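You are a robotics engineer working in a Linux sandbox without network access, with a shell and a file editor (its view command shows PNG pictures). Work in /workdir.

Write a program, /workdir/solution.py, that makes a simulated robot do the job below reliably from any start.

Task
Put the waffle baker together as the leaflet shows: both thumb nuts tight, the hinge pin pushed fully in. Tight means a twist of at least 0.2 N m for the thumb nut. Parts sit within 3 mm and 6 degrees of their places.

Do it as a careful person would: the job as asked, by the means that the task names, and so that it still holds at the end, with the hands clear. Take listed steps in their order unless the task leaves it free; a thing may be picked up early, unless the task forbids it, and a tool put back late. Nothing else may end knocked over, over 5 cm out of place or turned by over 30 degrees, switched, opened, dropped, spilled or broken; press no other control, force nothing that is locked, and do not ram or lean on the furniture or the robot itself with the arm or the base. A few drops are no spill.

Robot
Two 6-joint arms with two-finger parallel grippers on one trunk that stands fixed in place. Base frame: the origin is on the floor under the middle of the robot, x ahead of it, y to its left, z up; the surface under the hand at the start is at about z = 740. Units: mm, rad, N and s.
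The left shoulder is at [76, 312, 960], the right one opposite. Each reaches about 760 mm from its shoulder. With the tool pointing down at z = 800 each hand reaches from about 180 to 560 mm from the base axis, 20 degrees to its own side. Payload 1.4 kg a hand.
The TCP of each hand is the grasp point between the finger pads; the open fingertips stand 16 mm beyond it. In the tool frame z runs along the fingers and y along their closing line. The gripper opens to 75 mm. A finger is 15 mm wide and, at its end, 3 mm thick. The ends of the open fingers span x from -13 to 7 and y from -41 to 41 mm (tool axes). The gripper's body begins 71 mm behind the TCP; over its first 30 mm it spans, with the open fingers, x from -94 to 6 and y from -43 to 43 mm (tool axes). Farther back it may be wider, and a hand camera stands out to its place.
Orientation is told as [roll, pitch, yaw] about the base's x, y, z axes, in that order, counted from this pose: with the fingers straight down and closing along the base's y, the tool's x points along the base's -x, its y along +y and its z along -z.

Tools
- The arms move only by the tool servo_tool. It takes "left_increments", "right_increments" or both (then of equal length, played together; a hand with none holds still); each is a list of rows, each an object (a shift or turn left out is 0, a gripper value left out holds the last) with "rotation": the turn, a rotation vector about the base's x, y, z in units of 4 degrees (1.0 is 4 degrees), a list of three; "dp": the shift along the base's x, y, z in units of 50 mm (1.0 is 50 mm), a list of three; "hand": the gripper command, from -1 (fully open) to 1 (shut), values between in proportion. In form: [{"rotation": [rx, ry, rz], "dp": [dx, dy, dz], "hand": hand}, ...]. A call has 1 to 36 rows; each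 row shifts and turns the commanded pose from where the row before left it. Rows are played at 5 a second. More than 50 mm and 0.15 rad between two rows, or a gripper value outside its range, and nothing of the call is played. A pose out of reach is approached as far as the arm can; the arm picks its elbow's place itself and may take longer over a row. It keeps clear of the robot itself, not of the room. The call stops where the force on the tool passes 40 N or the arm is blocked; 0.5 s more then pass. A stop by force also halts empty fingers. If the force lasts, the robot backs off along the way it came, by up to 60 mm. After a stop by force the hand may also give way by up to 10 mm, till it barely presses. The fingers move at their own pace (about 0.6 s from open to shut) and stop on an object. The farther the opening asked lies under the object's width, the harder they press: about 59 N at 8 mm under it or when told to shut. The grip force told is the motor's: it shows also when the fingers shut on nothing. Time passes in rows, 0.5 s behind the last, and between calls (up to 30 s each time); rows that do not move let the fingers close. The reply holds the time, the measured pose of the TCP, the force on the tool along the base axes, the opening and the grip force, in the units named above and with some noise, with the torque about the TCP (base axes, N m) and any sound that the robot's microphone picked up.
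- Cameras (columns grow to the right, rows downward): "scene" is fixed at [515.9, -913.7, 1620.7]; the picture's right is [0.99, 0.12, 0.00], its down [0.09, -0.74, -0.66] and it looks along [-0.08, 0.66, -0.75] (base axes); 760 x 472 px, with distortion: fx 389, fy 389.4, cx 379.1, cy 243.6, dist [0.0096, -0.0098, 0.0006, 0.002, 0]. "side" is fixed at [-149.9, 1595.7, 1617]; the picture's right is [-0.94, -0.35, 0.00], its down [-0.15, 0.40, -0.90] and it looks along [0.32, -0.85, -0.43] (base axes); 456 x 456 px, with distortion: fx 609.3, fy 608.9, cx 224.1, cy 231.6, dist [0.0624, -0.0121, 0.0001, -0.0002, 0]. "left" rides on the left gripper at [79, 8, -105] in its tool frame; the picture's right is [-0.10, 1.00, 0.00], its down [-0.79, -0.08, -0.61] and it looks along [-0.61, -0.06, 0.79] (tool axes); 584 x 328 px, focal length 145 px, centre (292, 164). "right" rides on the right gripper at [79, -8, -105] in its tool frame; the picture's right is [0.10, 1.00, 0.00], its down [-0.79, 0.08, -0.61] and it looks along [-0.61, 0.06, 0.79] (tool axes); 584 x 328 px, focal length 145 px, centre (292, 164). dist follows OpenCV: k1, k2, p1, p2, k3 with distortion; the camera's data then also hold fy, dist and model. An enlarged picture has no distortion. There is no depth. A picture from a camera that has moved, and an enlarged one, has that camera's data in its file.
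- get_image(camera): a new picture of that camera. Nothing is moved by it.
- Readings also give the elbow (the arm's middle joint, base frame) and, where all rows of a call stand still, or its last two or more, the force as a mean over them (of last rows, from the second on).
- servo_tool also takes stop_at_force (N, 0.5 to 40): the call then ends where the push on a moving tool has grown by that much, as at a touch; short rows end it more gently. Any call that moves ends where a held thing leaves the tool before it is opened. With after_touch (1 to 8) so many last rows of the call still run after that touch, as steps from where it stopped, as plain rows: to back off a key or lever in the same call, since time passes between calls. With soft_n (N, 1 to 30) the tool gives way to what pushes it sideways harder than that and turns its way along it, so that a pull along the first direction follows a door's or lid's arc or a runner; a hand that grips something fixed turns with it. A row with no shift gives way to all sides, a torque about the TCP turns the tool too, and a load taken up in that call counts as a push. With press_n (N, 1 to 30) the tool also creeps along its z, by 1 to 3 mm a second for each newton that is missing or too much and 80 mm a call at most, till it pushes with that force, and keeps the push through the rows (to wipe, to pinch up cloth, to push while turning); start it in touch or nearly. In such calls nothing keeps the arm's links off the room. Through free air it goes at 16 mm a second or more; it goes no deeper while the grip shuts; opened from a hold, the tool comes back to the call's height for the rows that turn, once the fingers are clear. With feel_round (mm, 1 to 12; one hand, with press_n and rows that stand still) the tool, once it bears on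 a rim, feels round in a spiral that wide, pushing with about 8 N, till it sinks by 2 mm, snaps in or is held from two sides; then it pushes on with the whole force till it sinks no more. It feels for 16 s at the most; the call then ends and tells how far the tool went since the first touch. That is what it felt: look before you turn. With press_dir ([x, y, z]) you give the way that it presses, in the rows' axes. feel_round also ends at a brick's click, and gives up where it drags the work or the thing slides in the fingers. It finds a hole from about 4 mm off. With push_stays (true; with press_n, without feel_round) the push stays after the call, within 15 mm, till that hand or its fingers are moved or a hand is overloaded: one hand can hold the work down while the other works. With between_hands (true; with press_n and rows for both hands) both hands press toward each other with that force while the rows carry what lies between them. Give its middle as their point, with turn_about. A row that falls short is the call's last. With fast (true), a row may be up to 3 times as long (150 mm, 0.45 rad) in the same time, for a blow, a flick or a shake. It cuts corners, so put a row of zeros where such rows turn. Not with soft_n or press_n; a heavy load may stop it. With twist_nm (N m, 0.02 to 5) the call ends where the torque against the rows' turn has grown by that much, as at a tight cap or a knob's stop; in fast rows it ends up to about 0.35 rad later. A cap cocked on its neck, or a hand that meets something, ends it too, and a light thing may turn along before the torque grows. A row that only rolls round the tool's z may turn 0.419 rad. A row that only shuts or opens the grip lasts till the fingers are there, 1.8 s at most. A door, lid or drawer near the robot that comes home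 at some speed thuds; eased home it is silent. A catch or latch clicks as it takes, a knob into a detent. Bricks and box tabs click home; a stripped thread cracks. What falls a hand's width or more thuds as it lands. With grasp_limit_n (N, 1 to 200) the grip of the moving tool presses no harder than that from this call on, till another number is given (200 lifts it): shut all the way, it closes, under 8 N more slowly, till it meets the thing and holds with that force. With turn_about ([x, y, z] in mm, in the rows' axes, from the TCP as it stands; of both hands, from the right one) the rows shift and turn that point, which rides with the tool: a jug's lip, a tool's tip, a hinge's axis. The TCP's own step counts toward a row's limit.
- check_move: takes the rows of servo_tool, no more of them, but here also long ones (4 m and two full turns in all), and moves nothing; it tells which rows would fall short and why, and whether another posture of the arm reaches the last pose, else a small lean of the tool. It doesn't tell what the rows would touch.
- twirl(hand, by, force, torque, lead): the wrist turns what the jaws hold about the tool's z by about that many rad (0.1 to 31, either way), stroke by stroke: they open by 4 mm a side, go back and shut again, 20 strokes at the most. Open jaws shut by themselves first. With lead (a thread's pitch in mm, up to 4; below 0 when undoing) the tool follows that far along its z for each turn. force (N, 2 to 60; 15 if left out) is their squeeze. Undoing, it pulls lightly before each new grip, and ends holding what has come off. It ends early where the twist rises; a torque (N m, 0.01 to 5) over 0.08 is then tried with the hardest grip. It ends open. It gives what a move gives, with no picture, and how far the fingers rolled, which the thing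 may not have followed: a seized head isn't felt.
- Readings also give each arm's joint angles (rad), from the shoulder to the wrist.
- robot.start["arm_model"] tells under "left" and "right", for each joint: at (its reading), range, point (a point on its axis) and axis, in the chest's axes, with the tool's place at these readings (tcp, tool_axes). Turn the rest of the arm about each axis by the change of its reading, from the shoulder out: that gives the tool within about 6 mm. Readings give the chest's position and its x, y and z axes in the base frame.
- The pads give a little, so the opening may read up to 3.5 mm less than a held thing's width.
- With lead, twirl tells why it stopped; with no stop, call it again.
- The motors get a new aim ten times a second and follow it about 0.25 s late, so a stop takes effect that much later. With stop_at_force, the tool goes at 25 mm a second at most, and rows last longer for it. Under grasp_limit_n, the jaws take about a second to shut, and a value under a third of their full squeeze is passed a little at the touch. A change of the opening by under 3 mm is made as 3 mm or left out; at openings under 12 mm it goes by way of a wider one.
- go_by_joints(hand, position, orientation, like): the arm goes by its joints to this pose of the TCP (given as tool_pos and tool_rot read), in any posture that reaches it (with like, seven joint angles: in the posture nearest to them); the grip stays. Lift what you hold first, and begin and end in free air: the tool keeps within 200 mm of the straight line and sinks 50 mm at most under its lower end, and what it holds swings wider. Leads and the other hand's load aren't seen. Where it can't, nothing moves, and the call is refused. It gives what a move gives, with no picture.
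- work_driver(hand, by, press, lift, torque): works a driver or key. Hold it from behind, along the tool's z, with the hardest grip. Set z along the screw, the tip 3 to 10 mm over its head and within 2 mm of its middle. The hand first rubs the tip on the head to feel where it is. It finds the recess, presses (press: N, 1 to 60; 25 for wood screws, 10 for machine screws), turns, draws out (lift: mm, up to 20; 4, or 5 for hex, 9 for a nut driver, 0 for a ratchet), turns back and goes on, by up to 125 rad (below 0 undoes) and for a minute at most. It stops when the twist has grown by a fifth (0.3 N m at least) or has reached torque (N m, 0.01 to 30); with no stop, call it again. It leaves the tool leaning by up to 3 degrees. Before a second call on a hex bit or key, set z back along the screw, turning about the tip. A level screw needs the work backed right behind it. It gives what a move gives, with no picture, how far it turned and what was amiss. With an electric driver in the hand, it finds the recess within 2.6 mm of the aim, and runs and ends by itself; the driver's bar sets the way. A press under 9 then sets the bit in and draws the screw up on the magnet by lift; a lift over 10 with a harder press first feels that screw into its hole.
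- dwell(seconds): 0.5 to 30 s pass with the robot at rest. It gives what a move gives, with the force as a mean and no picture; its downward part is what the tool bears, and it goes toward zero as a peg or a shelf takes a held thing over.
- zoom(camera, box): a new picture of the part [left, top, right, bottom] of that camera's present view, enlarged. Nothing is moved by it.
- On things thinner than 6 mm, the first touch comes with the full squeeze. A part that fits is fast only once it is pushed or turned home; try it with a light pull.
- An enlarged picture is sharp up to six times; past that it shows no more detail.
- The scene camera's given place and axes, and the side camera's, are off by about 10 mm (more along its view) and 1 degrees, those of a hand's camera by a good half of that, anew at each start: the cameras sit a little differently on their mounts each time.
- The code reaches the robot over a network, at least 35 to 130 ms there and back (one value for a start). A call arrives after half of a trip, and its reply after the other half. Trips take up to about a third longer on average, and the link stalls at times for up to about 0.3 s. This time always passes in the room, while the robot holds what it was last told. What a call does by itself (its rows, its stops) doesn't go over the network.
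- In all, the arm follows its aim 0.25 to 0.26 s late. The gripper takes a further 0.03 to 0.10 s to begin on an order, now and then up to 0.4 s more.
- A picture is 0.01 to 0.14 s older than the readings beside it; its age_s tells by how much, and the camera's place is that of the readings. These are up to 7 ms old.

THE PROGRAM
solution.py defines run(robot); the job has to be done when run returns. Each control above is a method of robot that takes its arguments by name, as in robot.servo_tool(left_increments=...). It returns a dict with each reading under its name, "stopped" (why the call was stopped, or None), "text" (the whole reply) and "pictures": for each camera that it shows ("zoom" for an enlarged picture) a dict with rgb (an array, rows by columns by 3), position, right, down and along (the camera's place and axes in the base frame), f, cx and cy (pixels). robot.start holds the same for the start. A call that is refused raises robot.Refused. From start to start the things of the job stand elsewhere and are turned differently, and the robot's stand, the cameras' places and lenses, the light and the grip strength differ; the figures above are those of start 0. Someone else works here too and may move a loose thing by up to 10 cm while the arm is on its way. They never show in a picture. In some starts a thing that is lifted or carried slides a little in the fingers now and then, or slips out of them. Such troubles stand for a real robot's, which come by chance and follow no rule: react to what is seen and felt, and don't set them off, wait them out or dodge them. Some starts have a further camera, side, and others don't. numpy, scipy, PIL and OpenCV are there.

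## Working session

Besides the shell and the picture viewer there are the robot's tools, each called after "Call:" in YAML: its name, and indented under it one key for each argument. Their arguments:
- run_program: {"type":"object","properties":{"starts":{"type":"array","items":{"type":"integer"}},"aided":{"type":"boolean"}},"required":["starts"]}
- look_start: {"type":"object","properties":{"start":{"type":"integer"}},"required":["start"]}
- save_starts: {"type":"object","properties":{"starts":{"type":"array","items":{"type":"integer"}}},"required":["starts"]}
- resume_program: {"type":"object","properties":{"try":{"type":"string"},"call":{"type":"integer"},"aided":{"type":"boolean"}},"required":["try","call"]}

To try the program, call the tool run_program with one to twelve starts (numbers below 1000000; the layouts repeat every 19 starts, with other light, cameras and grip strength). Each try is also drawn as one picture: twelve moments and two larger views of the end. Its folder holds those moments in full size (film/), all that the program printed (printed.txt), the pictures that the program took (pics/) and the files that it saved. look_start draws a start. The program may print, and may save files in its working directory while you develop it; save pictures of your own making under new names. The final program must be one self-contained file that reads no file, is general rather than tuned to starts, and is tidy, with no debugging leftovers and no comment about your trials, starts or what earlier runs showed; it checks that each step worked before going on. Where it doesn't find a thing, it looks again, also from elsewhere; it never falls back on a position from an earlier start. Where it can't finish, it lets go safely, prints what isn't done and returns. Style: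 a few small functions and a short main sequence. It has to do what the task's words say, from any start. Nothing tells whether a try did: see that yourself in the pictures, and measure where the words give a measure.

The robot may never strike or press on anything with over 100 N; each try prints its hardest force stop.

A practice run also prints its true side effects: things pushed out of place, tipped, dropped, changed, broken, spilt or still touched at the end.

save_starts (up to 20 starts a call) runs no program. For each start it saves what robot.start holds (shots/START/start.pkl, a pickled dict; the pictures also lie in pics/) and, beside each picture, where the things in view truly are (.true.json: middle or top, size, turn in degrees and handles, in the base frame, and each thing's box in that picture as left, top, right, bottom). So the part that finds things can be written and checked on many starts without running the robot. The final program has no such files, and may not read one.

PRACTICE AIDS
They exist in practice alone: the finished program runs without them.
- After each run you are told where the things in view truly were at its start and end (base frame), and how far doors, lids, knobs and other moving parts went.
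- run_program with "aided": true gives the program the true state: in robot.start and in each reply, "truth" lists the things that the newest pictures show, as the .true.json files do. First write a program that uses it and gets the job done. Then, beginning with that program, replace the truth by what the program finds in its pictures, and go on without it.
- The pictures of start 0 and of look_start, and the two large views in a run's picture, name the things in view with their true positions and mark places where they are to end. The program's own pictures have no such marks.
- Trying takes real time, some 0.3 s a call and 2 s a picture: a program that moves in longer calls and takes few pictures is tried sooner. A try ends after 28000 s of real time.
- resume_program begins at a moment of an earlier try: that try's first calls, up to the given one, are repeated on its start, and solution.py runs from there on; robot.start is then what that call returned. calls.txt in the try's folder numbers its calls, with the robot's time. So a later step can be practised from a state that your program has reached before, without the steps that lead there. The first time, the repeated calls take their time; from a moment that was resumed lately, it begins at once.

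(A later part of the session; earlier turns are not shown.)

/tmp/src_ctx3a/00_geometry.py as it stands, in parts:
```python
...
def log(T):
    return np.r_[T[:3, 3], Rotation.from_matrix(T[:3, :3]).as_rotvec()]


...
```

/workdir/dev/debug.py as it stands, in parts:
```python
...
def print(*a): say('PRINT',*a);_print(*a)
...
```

View /workdir/v/a.png

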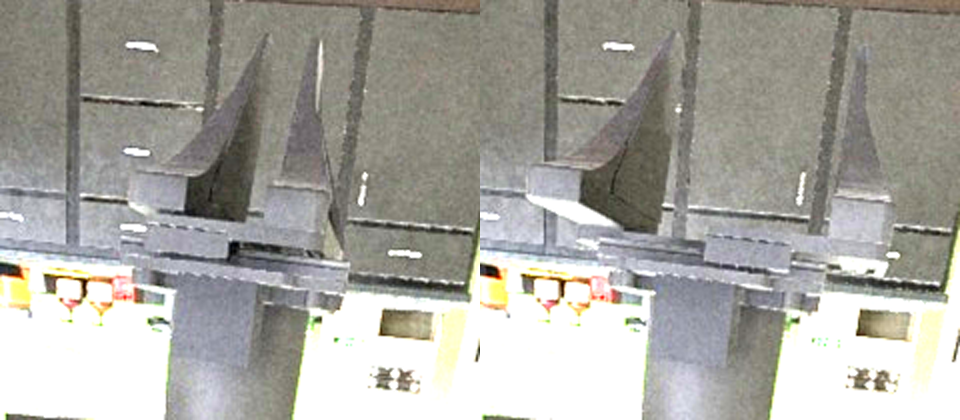

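Call:
run_program:
  starts: [0,1,4,6]
  aided: true

```text
start 0: the program ran to its end; ended at 712 s after 394 calls; force stops 0; side effects: none; picture: runs/024_start0/film.png
truly, at the start (base frame, mm): waffle baker base middle [512.0, -29.0, 784.0], turned -96.0 degrees; drip ring middle [553.0, 239.0, 750.0], turned 163.0 degrees; waffle grid middle [515.0, -516.0, 749.0], turned 127.0 degrees; waffle baker lid middle [503.0, -263.0, 770.0], turned -5.0 degrees; hinge pin middle [375.0, 512.0, 747.0], turned -6.0 degrees; thumb nut middle [311.0, 72.0, 749.0], turned 34.0 degrees; thumb nut middle [339.0, 303.0, 757.0], turned 85.0 degrees; small parts board middle [364.0, 351.0, 748.0], turned -88.0 degrees; letter l tile middle [341.0, -742.0, 775.0], turned -96.0 degrees; letter f tile middle [410.0, -750.0, 775.0], turned -96.0 degrees; letter l tile middle [335.0, -798.0, 775.0], turned -96.0 degrees; letter a tile middle [480.0, -757.0, 775.0], turned -96.0 degrees
truly, at the end (base frame, mm): waffle baker base middle [512.0, -29.0, 784.0], turned -96.0 degrees; drip ring middle [529.0, -30.0, 772.0], turned 127.0 degrees; waffle grid middle [527.0, -31.0, 799.0], turned -96.0 degrees; waffle baker lid middle [458.0, -74.0, 829.0], turned 4.0 degrees; hinge pin middle [375.0, 512.0, 747.0], turned -6.0 degrees; thumb nut middle [518.0, -130.0, 809.0], turned 26.0 degrees; thumb nut middle [537.0, 69.0, 809.0], turned 132.0 degrees; waffle baker leaflet middle [769.0, -15.0, 873.0], turned -98.0 degrees; small parts board middle [364.0, 351.0, 748.0], turned -88.0 degrees
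EXC n.py", line 839, in travel
    raise Trouble(f'the {arm.side} hand was stopped on its way')
<run_path>.Trouble: the right hand was stopped on its way

start 1: the program ran to its end; ended at 88 s after 53 calls; force stops 0; side effects: none; picture: runs/024_start1/film.png
truly, at the start (base frame, mm): waffle baker base middle [562.0, 92.0, 784.0], turned -84.0 degrees; drip ring middle [468.0, 320.0, 750.0], turned -81.0 degrees; waffle grid middle [576.0, -355.0, 749.0], turned 23.0 degrees; waffle baker lid middle [521.0, -133.0, 770.0], turned 91.0 degrees; hinge pin middle [534.0, 486.0, 747.0], turned 115.0 degrees; thumb nut middle [451.0, 492.0, 757.0], turned -172.0 degrees; thumb nut middle [299.0, 570.0, 749.0], turned 100.0 degrees; small parts board middle [401.0, 502.0, 748.0], turned -86.0 degrees; letter l tile middle [493.0, -645.0, 775.0], turned -86.0 degrees; letter f tile middle [563.0, -639.0, 775.0], turned -86.0 degrees; letter l tile middle [498.0, -701.0, 775.0], turned -86.0 degrees; letter h tile middle [567.0, -695.0, 775.0], turned -86.0 degrees
truly, at the end (base frame, mm): waffle baker base middle [562.0, 92.0, 784.0], turned -84.0 degrees; drip ring middle [468.0, 320.0, 750.0], turned -81.0 degrees; waffle grid middle [576.0, -355.0, 749.0], turned 23.0 degrees; waffle baker lid middle [521.0, -133.0, 770.0], turned 91.0 degrees; hinge pin middle [534.0, 486.0, 747.0], turned 115.0 degrees; thumb nut middle [451.0, 492.0, 757.0], turned -172.0 degrees; thumb nut middle [299.0, 570.0, 749.0], turned 100.0 degrees; small parts board middle [401.0, 502.0, 748.0], turned -86.0 degrees; letter l tile middle [493.0, -645.0, 775.0], turned -86.0 degrees; letter f tile middle [563.0, -639.0, 775.0], turned -86.0 degrees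; letter l tile middle [498.0, -701.0, 775.0], turned -86.0 degrees; letter h tile middle [567.0, -695.0, 775.0], turned -86.0 degrees; letter m tile middle [502.0, -756.0, 775.0], turned -86.0 degrees; letter a tile middle [633.0, -634.0, 775.0], turned -86.0 degrees; tile holder middle [567.0, -695.0, 749.0], turned -86.0 degrees
EXC ~~~~~~~~~~~
ValueError: matmul: Input operand 0 does not have enough dimensions (has 0, gufunc core with signature (n?,k),(k,m?)->(n?,m?) requires 1)

start 4: the program ran to its end; ended at 136 s after 104 calls; force stops 0; side effects: wb grid is still touched; picture: runs/024_start4/film.png
truly, at the start (base frame, mm): waffle baker base middle [534.0, 9.0, 784.0], turned -91.0 degrees; drip ring middle [386.0, 254.0, 750.0], turned -8.0 degrees; waffle grid middle [451.0, -433.0, 749.0], turned -110.0 degrees; waffle baker lid middle [415.0, -207.0, 770.0], turned -91.0 degrees; hinge pin middle [430.0, 487.0, 747.0], turned 96.0 degrees; thumb nut middle [341.0, 506.0, 749.0], turned 21.0 degrees; thumb nut middle [351.0, 383.0, 749.0], turned -165.0 degrees; small parts board middle [496.0, 492.0, 748.0], turned -95.0 degrees; letter l tile middle [397.0, -704.0, 775.0], turned -92.0 degrees; letter f tile middle [467.0, -706.0, 775.0], turned -92.0 degrees; letter l tile middle [396.0, -760.0, 775.0], turned -92.0 degrees; letter a tile middle [537.0, -709.0, 775.0], turned -92.0 degrees; letter h tile middle [466.0, -762.0, 775.0], turned -92.0 degrees
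truly, at the end (base frame, mm): waffle baker base middle [534.0, 9.0, 784.0], turned -91.0 degrees; drip ring middle [548.0, 8.0, 772.0], turned -118.0 degrees; waffle grid middle [462.0, -59.0, 819.0], turned -87.0 degrees; waffle baker lid middle [415.0, -207.0, 770.0], turned -91.0 degrees; hinge pin middle [430.0, 487.0, 747.0], turned 96.0 degrees; thumb nut middle [341.0, 506.0, 749.0], turned 21.0 degrees; thumb nut middle [351.0, 383.0, 749.0], turned -165.0 degrees; waffle baker leaflet middle [789.0, -25.0, 873.0], turned -92.0 degrees; small parts board middle [496.0, 492.0, 748.0], turned -95.0 degrees
EXC on.py", line 839, in travel
    raise Trouble(f'the {arm.side} hand was stopped on its way')
<run_path>.Trouble: the left hand was stopped on its way

start 6: the program ran to its end; ended at 88 s after 54 calls; force stops 0; side effects: none; picture: runs/024_start6/film.png
truly, at the start (base frame, mm): waffle baker base middle [521.0, -85.0, 784.0], turned -94.0 degrees; drip ring middle [487.0, 142.0, 750.0], turned -93.0 degrees; waffle grid middle [421.0, -554.0, 749.0], turned 160.0 degrees; waffle baker lid middle [437.0, -314.0, 770.0], turned 89.0 degrees; hinge pin middle [407.0, 357.0, 747.0], turned -102.0 degrees; thumb nut middle [283.0, 258.0, 749.0], turned 17.0 degrees; thumb nut middle [580.0, 275.0, 749.0], turned -72.0 degrees; small parts board middle [473.0, 337.0, 748.0], turned -93.0 degrees; letter l tile middle [380.0, -815.0, 775.0], turned -93.0 degrees; letter f tile middle [450.0, -819.0, 775.0], turned -93.0 degrees
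truly, at the end (base frame, mm): waffle baker base middle [521.0, -85.0, 784.0], turned -94.0 degrees; drip ring middle [484.0, 143.0, 750.0], turned -93.0 degrees; waffle grid middle [421.0, -554.0, 749.0], turned 160.0 degrees; waffle baker lid middle [437.0, -314.0, 770.0], turned 89.0 degrees; hinge pin middle [407.0, 357.0, 747.0], turned -102.0 degrees; thumb nut middle [283.0, 258.0, 749.0], turned 17.0 degrees; thumb nut middle [580.0, 275.0, 749.0], turned -72.0 degrees; small parts board middle [473.0, 337.0, 748.0], turned -93.0 degrees; waffle baker leaflet middle [785.0, -171.0, 873.0], turned -89.0 degrees; letter l tile middle [380.0, -815.0, 775.0], turned -93.0 degrees
EXC ^^^^^^^^^^^
  File "solution.py", line 1064, in check_hold
    raise Trouble(f'the {part.name} has slipped')
<run_path>.Trouble: the ring has slipped
```

```bash
cd /workdir && cat > sum.py <<'E'
import sys,glob,re
# python3 sum.py 024  -> compact story of each run
for f in sorted(glob.glob(f'/workdir/runs/{sys.argv[1]}*/log.txt')):
    out=[];ins=[];turn=0
    for l in open(f):
        l=l.rstrip();w=l.split()
        if len(w)<2: continue
        if w[1]=='INS': ins.append(w);continue
        if w[1]=='TURN': turn+=1;continue
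        if re.match(r'o\d+$',w[1]):
            if 'WIDE' in l: out.append(' '.join(w[1:6]))
            continue
        if ins: out.append(f'ins x{len(ins)} d{ins[-1][4]} m{ins[-1][6]} p{max(float(i[8]) for i in ins):.0f}');ins=[]
        if turn and w[1]!='STOP': out.append(f'turn x{turn}');turn=0
        if w[1]=='STOP' and 'torque' in l: continue
        if w[1] in('HELD','STAGE','FOUND'): continue
        if w[1]=='ROUTE': out.append(f'{w[0]} {w[2].upper()} {w[3][0]}');continue
        if w[1]=='STROKE': out.append(f'{w[0]} screw {w[2][0]}{w[3]}');continue
        if not re.match(r'c\d+$',w[0]):
            if 'Error' in l or 'Trouble' in l or 'Refused' in l: out.append(l[:150])
            continue
        out.append(' '.join(w[1:] if w[1]=='MOUNTED' else w)[:130])
    print(f.split('/')[-2]+':',' | '.join(out))
E
python3 sum.py 024
```

```text
024_start0: c42 RING l | ins x9 d0.14 m0.76 p0 | MOUNTED ring 0.09 0.66 | c86 GRID r | o50 r grid* WIDE q0.53 | ins x12 d0.10 m0.46 p-2 | MOUNTED grid 0.16 0.54 | c141 NUT l | c162 NUT l | ins x18 d0.46 m0.21 p2 | MOUNTED nut 0.32 0.29 | c233 screw l21 | turn x18 | c282 NUT r | ins x10 d0.31 m0.28 p0 | MOUNTED nut 0.13 0.24 | c330 screw r20 | turn x19 | c381 LID r | c394 STOP stopped in row 36 (right hand): the held thing left the tool; the commanded pose is now the measured one | c394 Traceback (most recent call last): |  raise Trouble(f'the {arm.side} hand was stopped on its way') | <run_path>.Trouble: the right hand was stopped on its way | c394 cpu 66 real 781 pics 174 clock 712.40
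024_start1: o6 r lid WIDE q0.48 | o23 l board WIDE q0.73 | c53 Traceback (most recent call last): | ValueError: matmul: Input operand 0 does not have enough dimensions (has 0, gufunc core with signature (n?,k),(k,m?)->(n?,m?) requires 1) | c53 cpu 24 real 74 pics 25 clock 88.20
024_start4: o14 l board WIDE q0.76 | c38 RING l | o22 l ring* WIDE q0.46 | ins x10 d0.36 m0.93 p1 | MOUNTED ring 0.21 0.93 | c88 GRID r | o50 r grid* WIDE q0.55 | c104 STOP stopped in row 2 (right hand): the arm was blocked; the commanded pose is now the measured one | c104 TEXT stops so far: 1 ['stopped', 'text', 'clock', 'stops so far', 'stopped in row 2 (right hand)', 'truth', 'pictures'] | c104 Traceback (most recent call last): |  raise Trouble(f'the {arm.side} hand was stopped on its way') | <run_path>.Trouble: the left hand was stopped on its way | c104 cpu 25 real 122 pics 50 clock 135.80
024_start6: o14 l board WIDE q0.74 | c45 RING l | c54 STOP stopped in row 3 (left hand): the held thing left the tool; the commanded pose is now the measured one | c54 Traceback (most recent call last): |  raise Trouble(f'the {part.name} has slipped') | <run_path>.Trouble: the ring has slipped | c54 cpu 19 real 71 pics 23 clock 87.80
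```

```bash
cd /workdir && ls && wc -l src/*.py && cat build.sh
```

```text
__pycache__
build.sh
dev
kin0.py
mont.py
pics
runs
shots
solution.py
src
start0
sum.py
truth.py
v
   74 src/00_geometry.py
   47 src/10_kinematics.py
  188 src/20_shapes.py
  155 src/30_vision.py
   80 src/40_belief.py
  126 src/50_arm.py
  113 src/60_looking.py
   74 src/70_planning.py
   56 src/75_finding.py
  117 src/80_routes.py
  120 src/85_handling.py
   54 src/88_screwing.py
 1204 total
#!/bin/sh
# ./build.sh            -> final program;  ./build.sh dev/tN.py -> with debug hooks and a test main
cd /workdir
if [ -z "$1" ]; then cat src/*.py > solution.py; else cat src/*.py dev/debug.py "$@" > solution.py; fi
python3 -m py_compile solution.py && wc -l solution.py
```

```bash
cd /workdir && cat src/00*.py src/10*.py src/20*.py
```

```text
"""Assembles the waffle baker: drip ring, grid, two thumb nuts, lid, hinge pin.

Edge models of the parts are fitted to enlarged pictures from the hand cameras. One Kalman filter holds the
poses of the parts and the errors of the arms, so every look also calibrates the arm that took it.
Poses are 4 x 4 matrices; lengths are in mm, and angles in rad unless they are called degrees.
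"""
import itertools

import cv2
import numpy as np
from scipy.spatial.transform import Rotation

inv, norm = np.linalg.inv, np.linalg.norm
X, Y, Z = np.eye(3)
DEG = np.pi / 180
TABLE = 740.0


class Trouble(Exception):
    """A step has not worked."""


# ---------------------------------------------------------------- poses

def unit(v):
    return v / np.maximum(norm(v, axis=-1, keepdims=True), 1e-9)


def pose(rot=np.eye(3), at=(0, 0, 0)):
    T = np.eye(4)
    T[:3, :3], T[:3, 3] = rot, at
    return T


def shift(x=0.0, y=0.0, z=0.0):
    return pose(at=(x, y, z))


def turn(axis, angle, about=(0, 0, 0)):
    rot = cv2.Rodrigues(np.asarray(axis, float) * angle)[0]
    return pose(rot, about - rot @ about)


def apply(T, points):
    return np.asarray(points, float) @ T[:3, :3].T + T[:3, 3]


def exp(twist):
    return pose(cv2.Rodrigues(np.asarray(twist[3:], float))[0], twist[:3])


def log(T):
    return np.r_[T[:3, 3], Rotation.from_matrix(T[:3, :3]).as_rotvec()]


def gap(start, end):
    """The shift and the turn, in the room's axes, that lead from one pose to another."""
    return np.r_[end[:3, 3] - start[:3, 3], Rotation.from_matrix(end[:3, :3] @ start[:3, :3].T).as_rotvec()]


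def moved(T, step):
    return pose(exp(step)[:3, :3] @ T[:3, :3], T[:3, 3] + step[:3])


def heading(T):
    return np.arctan2(T[1, 0], T[0, 0])


def tilt(T):
    return np.arccos(np.clip(T[2, 2], -1, 1))


DOWN = turn(Y, np.pi)


# ---------------------------------------------------------------- kinematics
# A posture is: swing, shoulder, elbow, wrist pitch, wrist side, roll. All zero is arm straight up, tool down from it.

UPPER, FORE, WRIST = 264.0, np.hypot(245, 60), 74.0
FORE_BEND = np.arctan2(245, 60)
TCP_OFFSET = np.array([44.0, 0, 166.3])
JOINT_LOW = np.array([-2.5, -1.53, 0.3, -1.53, -1.53, -2.05])
JOINT_HIGH = np.array([2.5, 2.05, 2.7, 1.53, 1.53, 2.05])
JOINT_AXES = np.array([Z, Y, Y, Y, X, Z])


def joint_frames(root, posture):
    """The frames of the six joints and, last, of the TCP."""
    swing, shoulder, elbow, pitch, side, roll = posture
    frames = [pose(at=root) @ turn(Z, swing)]
    frames.append(frames[-1] @ shift(20) @ turn(Y, shoulder))
    frames.append(frames[-1] @ shift(z=UPPER) @ turn(Y, elbow))
    frames.append(frames[-1] @ shift(z=FORE) @ turn(Y, pitch - np.pi / 2 - FORE_BEND))
    frames.append(frames[-1] @ shift(z=-WRIST) @ turn(X, side))
    frames.append(frames[-1] @ turn(Z, roll))
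    return frames + [frames[-1] @ DOWN @ shift(*TCP_OFFSET)]


def postures(root, poses):
    """The posture for each pose of the TCP; the elbow's bend is below zero where it is out of reach."""
    rot = poses[..., :3, :3]
    centre = poses[..., :3, 3] - rot @ TCP_OFFSET - root
    swing = np.arctan2(centre[..., 1], centre[..., 0])
    out = np.stack([np.cos(swing), np.sin(swing), 0 * swing], -1)
    across = np.cross(Z, out)
    along, (x_across, y_across, z_across) = rot[..., 2], np.einsum('...i,...ij->j...', across, rot)
    lean = np.arctan2((along * out).sum(-1), -along[..., 2])
    r = (centre * out).sum(-1) - 20 - WRIST * np.sin(lean)
    z = centre[..., 2] + WRIST * np.cos(lean)
    cosine = (r * r + z * z - UPPER ** 2 - FORE ** 2) / (2 * UPPER * FORE)
    elbow = np.arccos(np.clip(cosine, -1, 1)) - np.maximum(cosine - 1, 0)
    shoulder = np.arctan2(r, z) - np.arctan2(FORE * np.sin(elbow), UPPER + FORE * np.cos(elbow))
    pitch = np.pi / 2 + FORE_BEND - lean - shoulder - elbow
    side = np.arcsin(np.clip(z_across, -1, 1))
    return np.stack([swing, shoulder, elbow, pitch, side, np.arctan2(-x_across, y_across)], -1)


def joint_room(posture):
    """How far a posture is from the nearest joint limit."""
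    return np.minimum(posture - JOINT_LOW, JOINT_HIGH - posture).min(-1)



# ---------------------------------------------------------------- shapes

class Shape:
    """Edge points to look for, and solids that hide things and stand in the way.

    Its tint, a mix of red, green and blue, is stronger at the tinted points than at the plain ones.
    """

    def __init__(self, tint=None, tinted=None, plain=None):
        self.edges, self.boxes, self.rods = np.zeros((0, 10)), [], []
        self.tint, self.tinted, self.plain = tint, tinted, plain

    def edge(self, points, along, radius=0, outward=(0, 0, 0)):
        """With a radius, the points lie on the axis of a round bar, or of a rounded corner that faces outward."""
        along, outward = (unit(np.broadcast_to(v, points.shape)) for v in (along, outward))
        for side in (radius, -radius) if radius else (0,):
            self.edges = np.r_[self.edges, np.c_[points, along, outward, np.full(len(points), side)]]

    def line(self, start, end, count, *rounding):
        way = np.subtract(end, start)
        self.edge(start + np.outer(0.05 + 0.9 * (np.arange(count) + 0.5) / max(count, 1), way), way, *rounding)

    def circle(self, centre, radius, count, axis=2):
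        angle = 2 * np.pi * (np.arange(count)[:, None] + 0.5) / max(count, 1)
        u, v = np.eye(3)[axis - 2], np.eye(3)[axis - 1]
        self.edge(centre + radius * (np.cos(angle) * u + np.sin(angle) * v), np.cos(angle) * v - np.sin(angle) * u)

    def box(self, low, high, counts=(0, 0, 0), radius=0):
        self.boxes.append((np.add(low, 0.3 * radius), np.add(high, -0.3 * radius)))
        self.wires(np.add(low, radius), np.add(high, -radius), counts, radius)

    def wires(self, low, high, counts, radius=0):
        for corner in sorted(set(itertools.product(*zip(low, high)))):
            for axis in np.flatnonzero(np.equal(corner, low)):
                along = np.arange(3) == axis
                self.line(corner, np.where(along, high, corner), counts[axis],
                          radius, np.where(np.equal(corner, low), -1, 1) * ~along)

    def rod(self, start, length, radius, counts=(0, 0, 0), axis=2, bore=0):
        """A cylinder or tube; counts are the edge points along it, round its start and round its end."""
        end = start + length * np.eye(3)[axis]
        self.rods.append((np.array(start, float), length, radius, axis, bore))
        self.line(start, end, counts[0], radius)
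        for centre, count in ((start, counts[1]), (end, counts[2])):
            self.circle(centre, radius, count, axis)
            self.circle(centre, bore, count if bore else 0, axis)

    def outline(self, eye):
        points, along, outward, radius = np.split(self.edges, (3, 6, 9), 1)
        aside = np.sign(radius) * unit(np.cross(along, points - eye))
        real = (aside * outward).sum(1) >= 0.7 * norm(outward, axis=1) * norm(aside, axis=1)
        return (points + abs(radius) * aside)[real], along[real]

    def hides(self, points, eye, skin=0.35):
        """Which points lie behind one of the solids."""
        rays = eye - points + 1e-6
        hidden = np.zeros(len(points), bool)
        for low, high in self.boxes:
            a, b = (low + skin - points) / rays, (high - skin - points) / rays
            hidden |= np.maximum(np.minimum(a, b).max(1), 0) < np.minimum(np.maximum(a, b).min(1), 1)
        for start, length, radius, axis, bore in self.rods:
            a, b = (start[axis] + [[skin], [length - skin]] - points[:, axis]) / rays[:, axis]
            origin, ray = np.delete(points - start, axis, 1), np.delete(rays, axis, 1)
            square = (ray * ray).sum(1)
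            nearest = -(origin * ray).sum(1) / square
            miss = (origin * origin).sum(1) / square - nearest ** 2
            outer, inner = (np.sqrt(np.maximum(r * r / square - miss, 0)) for r in (radius - skin, bore and bore + skin))
            enter = np.maximum(np.maximum(np.minimum(a, b), 0), nearest - outer)
            leave = np.minimum(np.minimum(np.maximum(a, b), 1), nearest + outer)
            hidden |= (enter < leave) & ((enter < nearest - inner) | (leave > nearest + inner))
        return hidden

    def distance(self, points):
        """How far each point is from the nearest solid."""
        beyond = [np.maximum(low - points, points - high) for low, high in self.boxes]
        for start, length, radius, axis, bore in self.rods:
            out, up = norm(np.delete(points - start, axis, -1), axis=-1), points[..., axis] - start[axis]
            beyond.append(np.stack([np.maximum(out - radius, bore - out if bore else -radius),
                                    np.maximum(-up, up - length)], -1))
        return np.min([norm(np.maximum(d, 0), axis=-1) + np.minimum(d.max(-1), 0) for d in beyond], 0)


# The baker's frame: origin on the table under the heater, x toward the hinge, y toward the post with the blind hole.
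STUDS = np.array([[0, 100.0, 74], [0, -100, 74]])
HINGE = np.array([97.2, -26.9, 78.3])
PIN_TIP = np.array([67.0, 0, 0])
DARK, RED, GOLD = np.array([[-1, 0, 0], [1, -1, 0], [0, 1, -1]], np.float32)


def hoop(radius, z, count=12):
    angle = np.arange(count) * 2 * np.pi / count
    return np.c_[radius * np.cos(angle), radius * np.sin(angle), np.full(count, z)]


def base_shape():
    shape = Shape(RED, hoop(85, 22), hoop(35, 50))
    shape.box((-150, -118, 4), (118, 118, 22), (30, 30, 0), 5.5)
    shape.rod((0, 0, 22), 24, 50, (4, 30, 50))
    shape.rod((0, 0, 46), 4, 46, (0, 0, 50))
    for y in STUDS[:, 1]:
        shape.rod((0, y, 22), 28, 8, (6, 0, 16))
        shape.rod((0, y, 50), 24, 2.9, (8, 0, 0))
        shape.circle((0, y, 74), 2.3, 6)
    shape.box((89.5, -26.9, 22), (110.1, -17.2, 89), (5, 3, 10))
    shape.box((89.5, 17.2, 22), (110.1, 33.6, 89), (5, 4, 10))
    for y in (-26.9, -17.2, 17.2):
        shape.circle((HINGE[0], y, HINGE[2]), 4.7, 10, axis=1)
    return shape


def ring_shape():
    shape = Shape()
    shape.rod((0, 0, 0), 20, 87, (3, 0, 70), bore=84)
    shape.rod((0, 0, 0), 3, 85, bore=51.1)
    shape.rod((0, 0, 0), 11, 54.1, (0, 0, 50), bore=51.1)
    for radius, z in ((87, 0), (84, 3), (51.1, 0)):
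        shape.circle((0, 0, z), radius, 50)
    return shape


def grid_shape():
    shape = Shape(DARK, hoop(55, 12, 20), hoop(100, 0))
    shape.rod((0, 0, 0), 18, 70, (3, 0, 70), bore=66)
    shape.rod((0, 0, 0), 8, 70, (0, 50, 0))
    for low, high, hole in ((69, 113, 100), (-113, -69, -100)):
        shape.box((-12.9, low, 0), (12.9, high, 9.7), (8, 10, 2))
        shape.circle((0, hole, 9.7), 3.9, 16)
    shape.wires((-1.7, -65, 14.5), (1.7, 65, 14.5), (0, 16, 0))
    shape.wires((-65, -1.7, 14.5), (65, 1.7, 14.5), (16, 0, 0))
    for x, y in itertools.product((-57, -42, -27, -12, 12, 27, 42, 57), repeat=2):
        if np.hypot(x, y) < 59:
            shape.wires((x - 3.7, y - 3.7, 14), (x + 3.7, y + 3.7, 14), (1, 1, 0))
    return shape


def lid_shape():
    shape = Shape(DARK, hoop(5, 56, 6), hoop(55, 28))
    shape.rod((0, 0, 0), 21, 75, (3, 70, 70))
    shape.rod((0, 0, 21), 7, 60)
    shape.rod((0, 0, 28), 7, 40)
    shape.box((71, -15.9, 5.5), (107.3, 15.9, 24.6), (12, 10, 4))
    for y in (-15.9, 15.9):
        shape.circle((97, y, 15), 4.7, 10, axis=1)
    shape.box((-40.3, -9.3, 47), (49.2, 9.3, 61), (24, 6, 3), 2)
    return shape


def nut_shape():
    shape = Shape(GOLD, hoop(10, 11), hoop(25, 11))
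    shape.rod((0, 0, 6.3), 12.7, 13.1, (7, 30, 30))
    shape.rod((0, 0, 0), 6.3, 8, (3, 16, 0))
    shape.circle((0, 0, 19), 3.1, 10)
    return shape


def pin_shape():
    """The origin is in the middle of the head, and x runs toward the tip."""
    shape = Shape(DARK, hoop(5, 0, 6), hoop(21, 0))
    shape.rod((-10.8, 0, 0), 21.8, 8.55, (10, 20, 20), axis=0)
    shape.rod((11, 0, 0), 51, 3.5, (14, 0, 0), axis=0)
    shape.circle(PIN_TIP, 1.8, 6, axis=0)
    return shape


def board_shape():
    """The white board that the small parts lie on or near."""
    shape = Shape(-DARK, hoop(35, 8), hoop(100, 0))
    shape.box((-75, -50, 0), (75, 50, 8), (24, 16, 0), 1)
    return shape


# The corners of a finger in the tool's frame, y counted from its pad: first along its outline as the camera sees it.
FINGER = np.array([[3, 23.9, -46], [5, 7.2, -10], [7, 1.1, 16], [7, 0, 16], [-8.5, -0.3, 14.2], [-63, 3, -46],
                   [8, 4.5, -62], [3, 28, -58], [-94, 4, -56], [-94, 28, -62]])


def fingers(width):
    return [(FINGER + [0, width / 2, 0]) * [1, side, 1] for side in (1, -1)]


def finger_shape(width):
    shape = Shape()
    for corners in fingers(width):
        for start, count in ((0, 12), (1, 12), (2, 2), (3, 3), (4, 12)):
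            shape.line(corners[start], corners[start + 1], count)
    return shape
```

```bash
cd /workdir && cat src/30*.py src/40*.py src/50*.py
```

```text
# ---------------------------------------------------------------- fitting a shape to a picture

RANDOM = np.random.default_rng(0)


def sample(image, pixels):
    return cv2.remap(image, pixels.astype(np.float32), None, cv2.INTER_LINEAR, borderMode=cv2.BORDER_REPLICATE)


class View:
    """A picture from a hand camera, prepared for finding edges. Poses here are in the camera's frame."""

    def __init__(self, picture, hands):
        self.rgb, self.focal = picture['rgb'], picture['f']
        self.centre = np.array([picture['cx'], picture['cy']]) - 0.5
        self.light = cv2.GaussianBlur(np.log(self.rgb + np.float32(20)), (0, 0), 0.8)
        self.depths = self.hand_depths(hands)
        du, dv = (cv2.Sobel(self.light, -1, *order, scale=1 / 8) for order in ((1, 0), (0, 1)))
        strength = (du * du + dv * dv).mean(2)
        self.grain = max(np.sqrt(np.median(strength)), 0.004)
        nearby = cv2.dilate(strength, np.ones((5, 5), np.uint8))
        self.directions = {0: np.dstack([(du * du - dv * dv).mean(2), (2 * du * dv).mean(2)])
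                           * ((self.depths > 0) / (nearby + (4 * self.grain) ** 2))[..., None]}

    def pixels(self, points):
        return points[..., :2] * (self.focal / np.maximum(points[..., 2:], 1)) + self.centre

    def hand_depths(self, hands):
        """How far the camera sees at each pixel before it meets a hand; zero at the border and for its own hand."""
        depths = np.zeros(self.rgb.shape[:2], np.float32)
        depths[3:-3, 3:-3] = 2000
        for tool, width, own in hands:
            body = list(itertools.product((8, -40 if own else -94), (-66, 66), (-54, -125)))
            for corners in (apply(tool, corners) for corners in fingers(width) + [body]):
                if own or corners[:, 2].min() > 20:
                    hull, depth = cv2.convexHull(self.pixels(corners).astype(np.int32)), 0 if own else corners[3, 2]
                    covered = cv2.fillConvexPoly(np.zeros(depths.shape, np.uint8), hull, 1)
                    cv2.polylines(covered, [hull], True, 1, int(self.focal / 70) + 2)
                    np.minimum(depths, depth, out=depths, where=covered > 0)
        return depths

    def in_sight(self, points):
        return (20 < points[:, 2]) & (points[:, 2] < sample(self.depths, self.pixels(points)[None])[0])

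    def shows(self, shape, place):
        """The share of the shape that lies in the picture and beside the hands."""
        return self.in_sight(apply(place, shape.edges[:, :3])).mean()

    def edges(self, shape, place, others=()):
        """The shape's edge points that can be seen, and their normals in the picture."""
        eye = inv(place)[:3, 3]
        points, along = shape.outline(eye)
        seen = apply(place, points)
        pixels = self.pixels(seen)
        shown = self.in_sight(seen)
        for solid, where in [(shape, place), *others]:
            if shown.any():
                shown[shown] = ~solid.hides(apply(inv(where), seen[shown]), inv(where)[:3, 3])
        tangents = unit(self.pixels(apply(place, points + 0.1 * along)) - pixels)
        return points[shown], tangents[shown] @ [[0, 1], [-1, 0]]

    def bias(self, shape, place, others):
        """The covariance of a fitted pose that comes from edges lying a little off where the shape has them."""
        points = np.r_[self.edges(shape, place, others)[0], np.eye(3)]
        middle, size = points.mean(0), norm(points.std(0))
        ways = np.r_[0.25 * np.eye(6)[:3], [np.r_[0.3 / size * (middle - inv(place)[:3, 3]), 0, 0, 0]],
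                     0.2 / size * np.c_[np.cross(middle, np.eye(3)), np.eye(3)]]
        return ways.T @ ways

    def agreement(self, place, points, normals, twists, blur):
        """For each small change of the pose, how well the picture's edges run like the shape's: up to about 1."""
        if blur not in self.directions:
            self.directions[blur] = cv2.GaussianBlur(self.directions[0], (0, 0), blur) * np.hypot(1, blur)
        motions = np.concatenate([np.broadcast_to(np.eye(3)[:, None], (3, len(points), 3)),
                                  np.cross(np.eye(3)[:, None], points)]) @ place[:3, :3].T
        seen = (twists.astype(np.float32) @ motions.reshape(6, -1).astype(np.float32)).reshape(len(twists), -1, 3)
        found = sample(self.directions[blur], self.pixels(seen + apply(place, points).astype(np.float32)))
        doubled = np.c_[normals[:, 0] ** 2 - normals[:, 1] ** 2, 2 * normals.prod(1)]
        return np.minimum(np.einsum('npk,pk->np', found, doubled), 1).mean(1)

    def contrast(self, shape, place, shifts):
        """For each shift of the shape, how clearly its tint stands out: up to 0.5."""
        if shape.tint is None:
            return np.full(len(shifts), 0.5)
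        tinted, plain = (sample(self.light, self.pixels(apply(place, points + shifts[:, None]))) @ shape.tint
                         for points in (shape.tinted, shape.plain))
        return np.clip(tinted.mean(1) - np.sort(plain)[:, -3], 0, 0.5)

    def leverage(self, place, points, normals):
        """How many pixels each edge point moves along its normal for a change of the pose."""
        seen = apply(place, points)
        push = np.c_[normals, -(normals * seen[:, :2]).sum(1) / seen[:, 2]] * self.focal / seen[:, 2:] @ place[:3, :3]
        return np.c_[push, np.cross(points, push)]

    def offsets(self, pixels, normals, reach):
        """How far along each normal the picture's edge lies, and whether there is one."""
        steps = np.arange(-reach - 1, reach + 1.1, 0.5)
        track = pixels[:, None] + steps[:, None] * normals[:, None]
        profile = sum(sample(self.light, track + side * normals[:, None, ::-1] * [1, -1]) for side in (-1.5, 0, 1.5)) / 3
        slope = np.sqrt(((profile[:, 2:] - profile[:, :-2]) ** 2).mean(2))
        before, here, after = slope[:, :-2], slope[:, 1:-1], slope[:, 2:]
        peaks = (here > before) & (here >= after) & (here > 2 * self.grain)
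        merit = peaks * np.sqrt(here) * np.exp(-1.4 * (steps[2:-2] / reach) ** 2)
        best = np.arange(len(pixels)), merit.argmax(1)
        between = 0.25 * (before - after)[best] / np.minimum((before - 2 * here + after)[best], -1e-9)
        return steps[2:-2][best[1]] + between, merit[best] > 0


def rough_fits(view, shape, guess, spread, others):
    """Searches the likely poses, coarse to fine, and gives the few best as changes of the guess."""
    points, normals = view.edges(shape, guess, others)
    if len(points) < 12:
        return []
    points, normals = (a[::len(points) // 200 + 1] for a in (points, normals))
    leverage, sure = view.leverage(guess, points, normals), inv(spread)
    stiffness = leverage.T @ leverage / len(points)
    doubt = np.sqrt(np.trace(stiffness @ spread))
    best, scatter = np.zeros((1, 6)), 1.5 * spread
    for blur in [b for b in (8, 5, 3, 2) if b < 0.6 * doubt] + [1.5, 1]:
        twists = best[RANDOM.integers(len(best), size=1500)]
        twists = np.r_[best, twists + RANDOM.normal(size=twists.shape) @ np.linalg.cholesky(scatter).T]
        merit = view.agreement(guess, points, normals, twists, blur) - 0.004 * (twists @ sure * twists).sum(1)
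        best, scatter = twists[np.argsort(-merit)[:60]], inv(sure + stiffness / (0.6 * blur) ** 2)
    distinct = []
    for twist in best:
        if all((twist - other) @ stiffness @ (twist - other) > 4 for other in distinct):
            distinct.append(twist)
    return distinct[:3]


def fine_fit(view, shape, guess, spread, others, twist):
    """Draws the edge points onto the nearest edges. Gives the quality of the fit, the pose and its covariance."""
    place, sure = guess @ exp(twist), inv(spread)
    for reach in (4, 3, 2.5, 2, 2):
        points, normals = view.edges(shape, place, others)
        if len(points) < 12:
            return 0.0, guess, spread
        offset, found = view.offsets(view.pixels(apply(place, points)), normals, reach)
        leverage, twist, step = view.leverage(place, points, normals), log(inv(guess) @ place), np.zeros(6)
        noise = np.hypot(0.4, 0.2 * view.focal / place[2, 3]) * np.sqrt(max(len(points) / 25, 1))
        for width in (reach, 0.6 * reach, 0.5 * reach, 0.5 * reach):
            weighted = leverage.T * found / (1 + ((offset - leverage @ step) / width) ** 2) ** 2 / noise ** 2
            left = inv(sure + weighted @ leverage)
            step = left @ (weighted @ offset - sure @ twist)
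        place = place @ exp(step)
    quality = view.agreement(place, points, normals, np.zeros((1, 6)), 0)[0]
    return quality * len(points) / (len(points) + 6) - 0.003 * twist @ sure @ twist, place, left


def fit(view, shape, guess, spread, others=()):
    fits = [fine_fit(view, shape, guess, spread, others, twist)
            for twist in rough_fits(view, shape, guess, spread, others)]
    return max(fits, key=lambda found: found[0], default=(0.0, guess, spread))


# ---------------------------------------------------------------- what is known

SEEN = 0.27  # the quality of a fit from which on it is believed


def doubt(mm, degrees):
    return np.r_[np.broadcast_to(mm, 3), np.broadcast_to(degrees, 3) * DEG]


class Belief:
    """A Kalman filter over the errors of the arms and the poses of the parts."""

    def __init__(self):
        self.mean, self.cov = np.zeros(0), np.zeros((0, 0))

    def add(self, sigma):
        self.mean, self.cov = np.pad(self.mean, (0, 6)), np.pad(self.cov, (0, 6))
        slots = slice(len(self.mean) - 6, len(self.mean))
        self.fade(slots, 0, sigma)
        return slots

    def fade(self, slots, kept, sigma):
        self.mean[slots] *= kept
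        self.cov[slots] *= kept
        self.cov[:, slots] *= kept
        self.cov[slots, slots] += np.diag(np.square(sigma))

    def slopes(self, predict):
        back, rows = inv(predict()), []
        for i in range(len(self.mean)):
            self.mean[i] += 1e-5
            change = back @ predict()
            self.mean[i] -= 1e-5
            rows.append(change[(0, 1, 2, 2, 0, 1), (3, 3, 3, 1, 2, 0)] / 1e-5)
        return np.transpose(rows)

    def spread(self, predict):
        slopes = self.slopes(predict)
        return slopes @ self.cov @ slopes.T

    def learn(self, predict, spread, place, left):
        """Takes in that a pose, predicted with this spread, has turned out to be this place with what spread is left."""
        slopes, before = self.slopes(predict), self.mean.copy()
        gain = self.cov @ slopes.T @ inv(spread)
        for _ in range(3):
            self.mean[:] = before + gain @ (log(inv(predict()) @ place) + slopes @ (self.mean - before))
        self.cov -= gain @ (spread - left) @ gain.T
        self.cov = (self.cov + self.cov.T) / 2


class Part:
    """A thing on the table, or one that goes with its holder: an arm, or the baker's base once it is mounted."""

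    def __init__(self, belief, name, shape):
        self.belief, self.name, self.shape = belief, name, shape
        self.slots = belief.add(np.ones(6))
        self.anchor = self.holder = None

    @property
    def known(self):
        return self.anchor is not None

    @property
    def held(self):
        return isinstance(self.holder, Arm)

    @property
    def pose(self):
        own = self.anchor @ exp(self.belief.mean[self.slots])
        return self.holder.pose @ own if self.holder else own

    def expect(self, place, sigma, holder=None):
        """Starts afresh from a guess."""
        self.anchor, self.holder = inv(holder.pose) @ place if holder else place, holder
        self.belief.fade(self.slots, 0, sigma)

    def loosen(self, sigma):
        self.belief.fade(self.slots, 1, sigma)


# ---------------------------------------------------------------- an arm and its camera

JOINT_ERROR = np.array([1.5, 1.5, 1.5, 2.5, 2.5, 2.5]) * DEG
JOINT_DRIFT = np.array([0.15, 0.2, 0.2, 0.3, 0.3, 0.3]) * DEG


def camera_pose(picture):
    left, _, right = np.linalg.svd(np.c_[picture['right'], picture['down'], picture['along']])
    return pose(left @ right, picture['position'])


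class Arm:
    """Moves are asked for in true poses; reading and aim are in the motors' terms, which are some degrees off."""

    def __init__(self, robot, belief, side):
        self.robot, self.belief, self.side = robot, belief, side
        self.sign = 1 if side == 'left' else -1
        self.root = robot.start['chest position'] + np.array([60.0, 300 * self.sign, 0])
        self.offsets, self.drift, self.lens = (belief.add(s) for s in (JOINT_ERROR, JOINT_DRIFT, doubt(5, 0.6)))
        self.read(robot.start)
        self.aim, self.other = self.reading, None
        self.mount = inv(self.reading) @ camera_pose(robot.start['pictures'][side])
        self.wide = robot.start['pictures'][side]

    def read(self, reply):
        angles, at = reply[self.side + '_tool_rot'], reply[self.side + '_tool_pos']
        self.reading = pose(Rotation.from_euler('xyz', angles).as_matrix(), at) @ DOWN
        self.posture = postures(self.root, self.reading)
        self.width, self.force = reply[self.side + '_width'], np.array(reply[self.side + '_wrist_force'])
        self.torque = np.array(reply[self.side + '_torque'])

    @property
    def errors(self):
        return self.belief.mean[self.offsets] + self.belief.mean[self.drift]

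    @property
    def pose(self):
        return joint_frames(self.root, self.posture + self.errors)[-1]

    @property
    def commanded(self):
        return joint_frames(self.root, postures(self.root, self.aim) + self.errors)[-1]

    @property
    def camera(self):
        return self.pose @ self.mount @ exp(self.belief.mean[self.lens])

    def snap(self, points, masked=True):
        """An enlarged picture that frames these points."""
        size = np.array(self.wide['rgb'].shape[1::-1], float)
        seen = apply(inv(self.camera), points)
        pixels = np.clip(seen[:, :2] / np.maximum(seen[:, 2:], 1) * self.wide['f'] + size / 2, 0, size)
        half = size / 2 * np.clip((np.ptp(pixels, axis=0) / size).max(), 1 / 6, 0.99)
        middle = np.clip((pixels.min(0) + pixels.max(0)) / 2, half + 0.01, size - half - 0.01)
        picture = self.robot.zoom(camera=self.side, box=np.r_[middle - half, middle + half].tolist())['pictures']['zoom']
        self.reading = camera_pose(picture) @ inv(self.mount)
        self.posture = postures(self.root, self.reading)
        return View(picture, [(inv(self.camera) @ arm.pose, arm.width, arm is self) for arm in (self, self.other) if masked])

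    def unsettle(self, amount):
        """The changing part of the joints' error is forgotten as the posture changes, and any move adds backlash."""
        self.belief.fade(self.drift, np.exp(-amount), JOINT_DRIFT * np.sqrt(1.15 - np.exp(-2 * amount)))

    def posture_for(self, tool):
        """What the joints read when the tool is truly there, or as near as they allow."""
        return np.clip(postures(self.root, tool) - self.errors, JOINT_LOW + 0.02, JOINT_HIGH - 0.02)

    def sweep(self, start, end, fineness=1):
        """The poses of the tool on the way from one posture to another."""
        count = int(np.ceil(fineness * norm((end - start) * [16, 9, 9, 7, 7, 8])))
        return np.array([joint_frames(self.root, posture + self.errors)[-1] for posture in np.linspace(start, end, count + 1)])

    def rows(self, path, width=None):
        """The rows that lead through these poses, or that stand still for the fingers where a width is given instead."""
        rows = []
        for tool in path:
            if np.isscalar(tool):
                rows += [{'hand': 1 - 2 * tool / 75}, {}]
                continue
            aim = joint_frames(self.root, self.posture_for(tool))[-1]
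            step, self.aim = gap(self.aim, aim), aim
            count = int(max(norm(step[:3]) / 45, norm(step[3:]) / 0.145)) + 1
            rows += [{'dp': (step[:3] / count / 50).tolist(), 'rotation': (step[3:] / count / (4 * DEG)).tolist()}] * count
        if width is not None:
            rows[0] = dict(rows[0], hand=1 - 2 * width / 75)
        return rows

    def play(self, path, width=None, **options):
        """Like all moves, it tells whether it was cut short."""
        rows = self.rows(path, width)
        for first in range(0, len(rows), 36):
            self.reply = self.robot.servo_tool(**{self.side + '_increments': rows[first:first + 36]}, **options)
            before = self.posture
            self.read(self.reply)
            self.unsettle(norm(self.posture - before) / 2)
            if self.reply['stopped'] or 'short by' in self.reply['text']:
                self.aim = self.reading
                return True
        return False

    def grip(self, width, **options):
        self.play([width], **options)

    def glide(self, *targets, pace=12, **options):
        """Straight moves from the present aim, at this many mm a row."""
        path = []
        for start, end in zip((self.commanded, *targets), targets):
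            way = gap(start, end)
            count = int(max(norm(way[:3]), 250 * norm(way[3:])) / pace) + 1
            path += [moved(start, way * (i + 1) / count) for i in range(count)]
        return self.play(path, **options)

    def nudge(self, step, **options):
        return self.glide(moved(self.commanded, step), **options)

    def rise(self, height):
        return self.glide(shift(z=height) @ self.commanded)

    def settle(self, target, within=0.8):
        """Goes to a pose in free air, and makes up for what the soft joints leave."""
        for gain in (1, 0.7, 0.7):
            left = gap(self.pose, target)
            if max(norm(left[:3]), 100 * norm(left[3:])) > within and self.nudge(gain * left):
                raise Trouble(f'the {self.side} hand was stopped')
```

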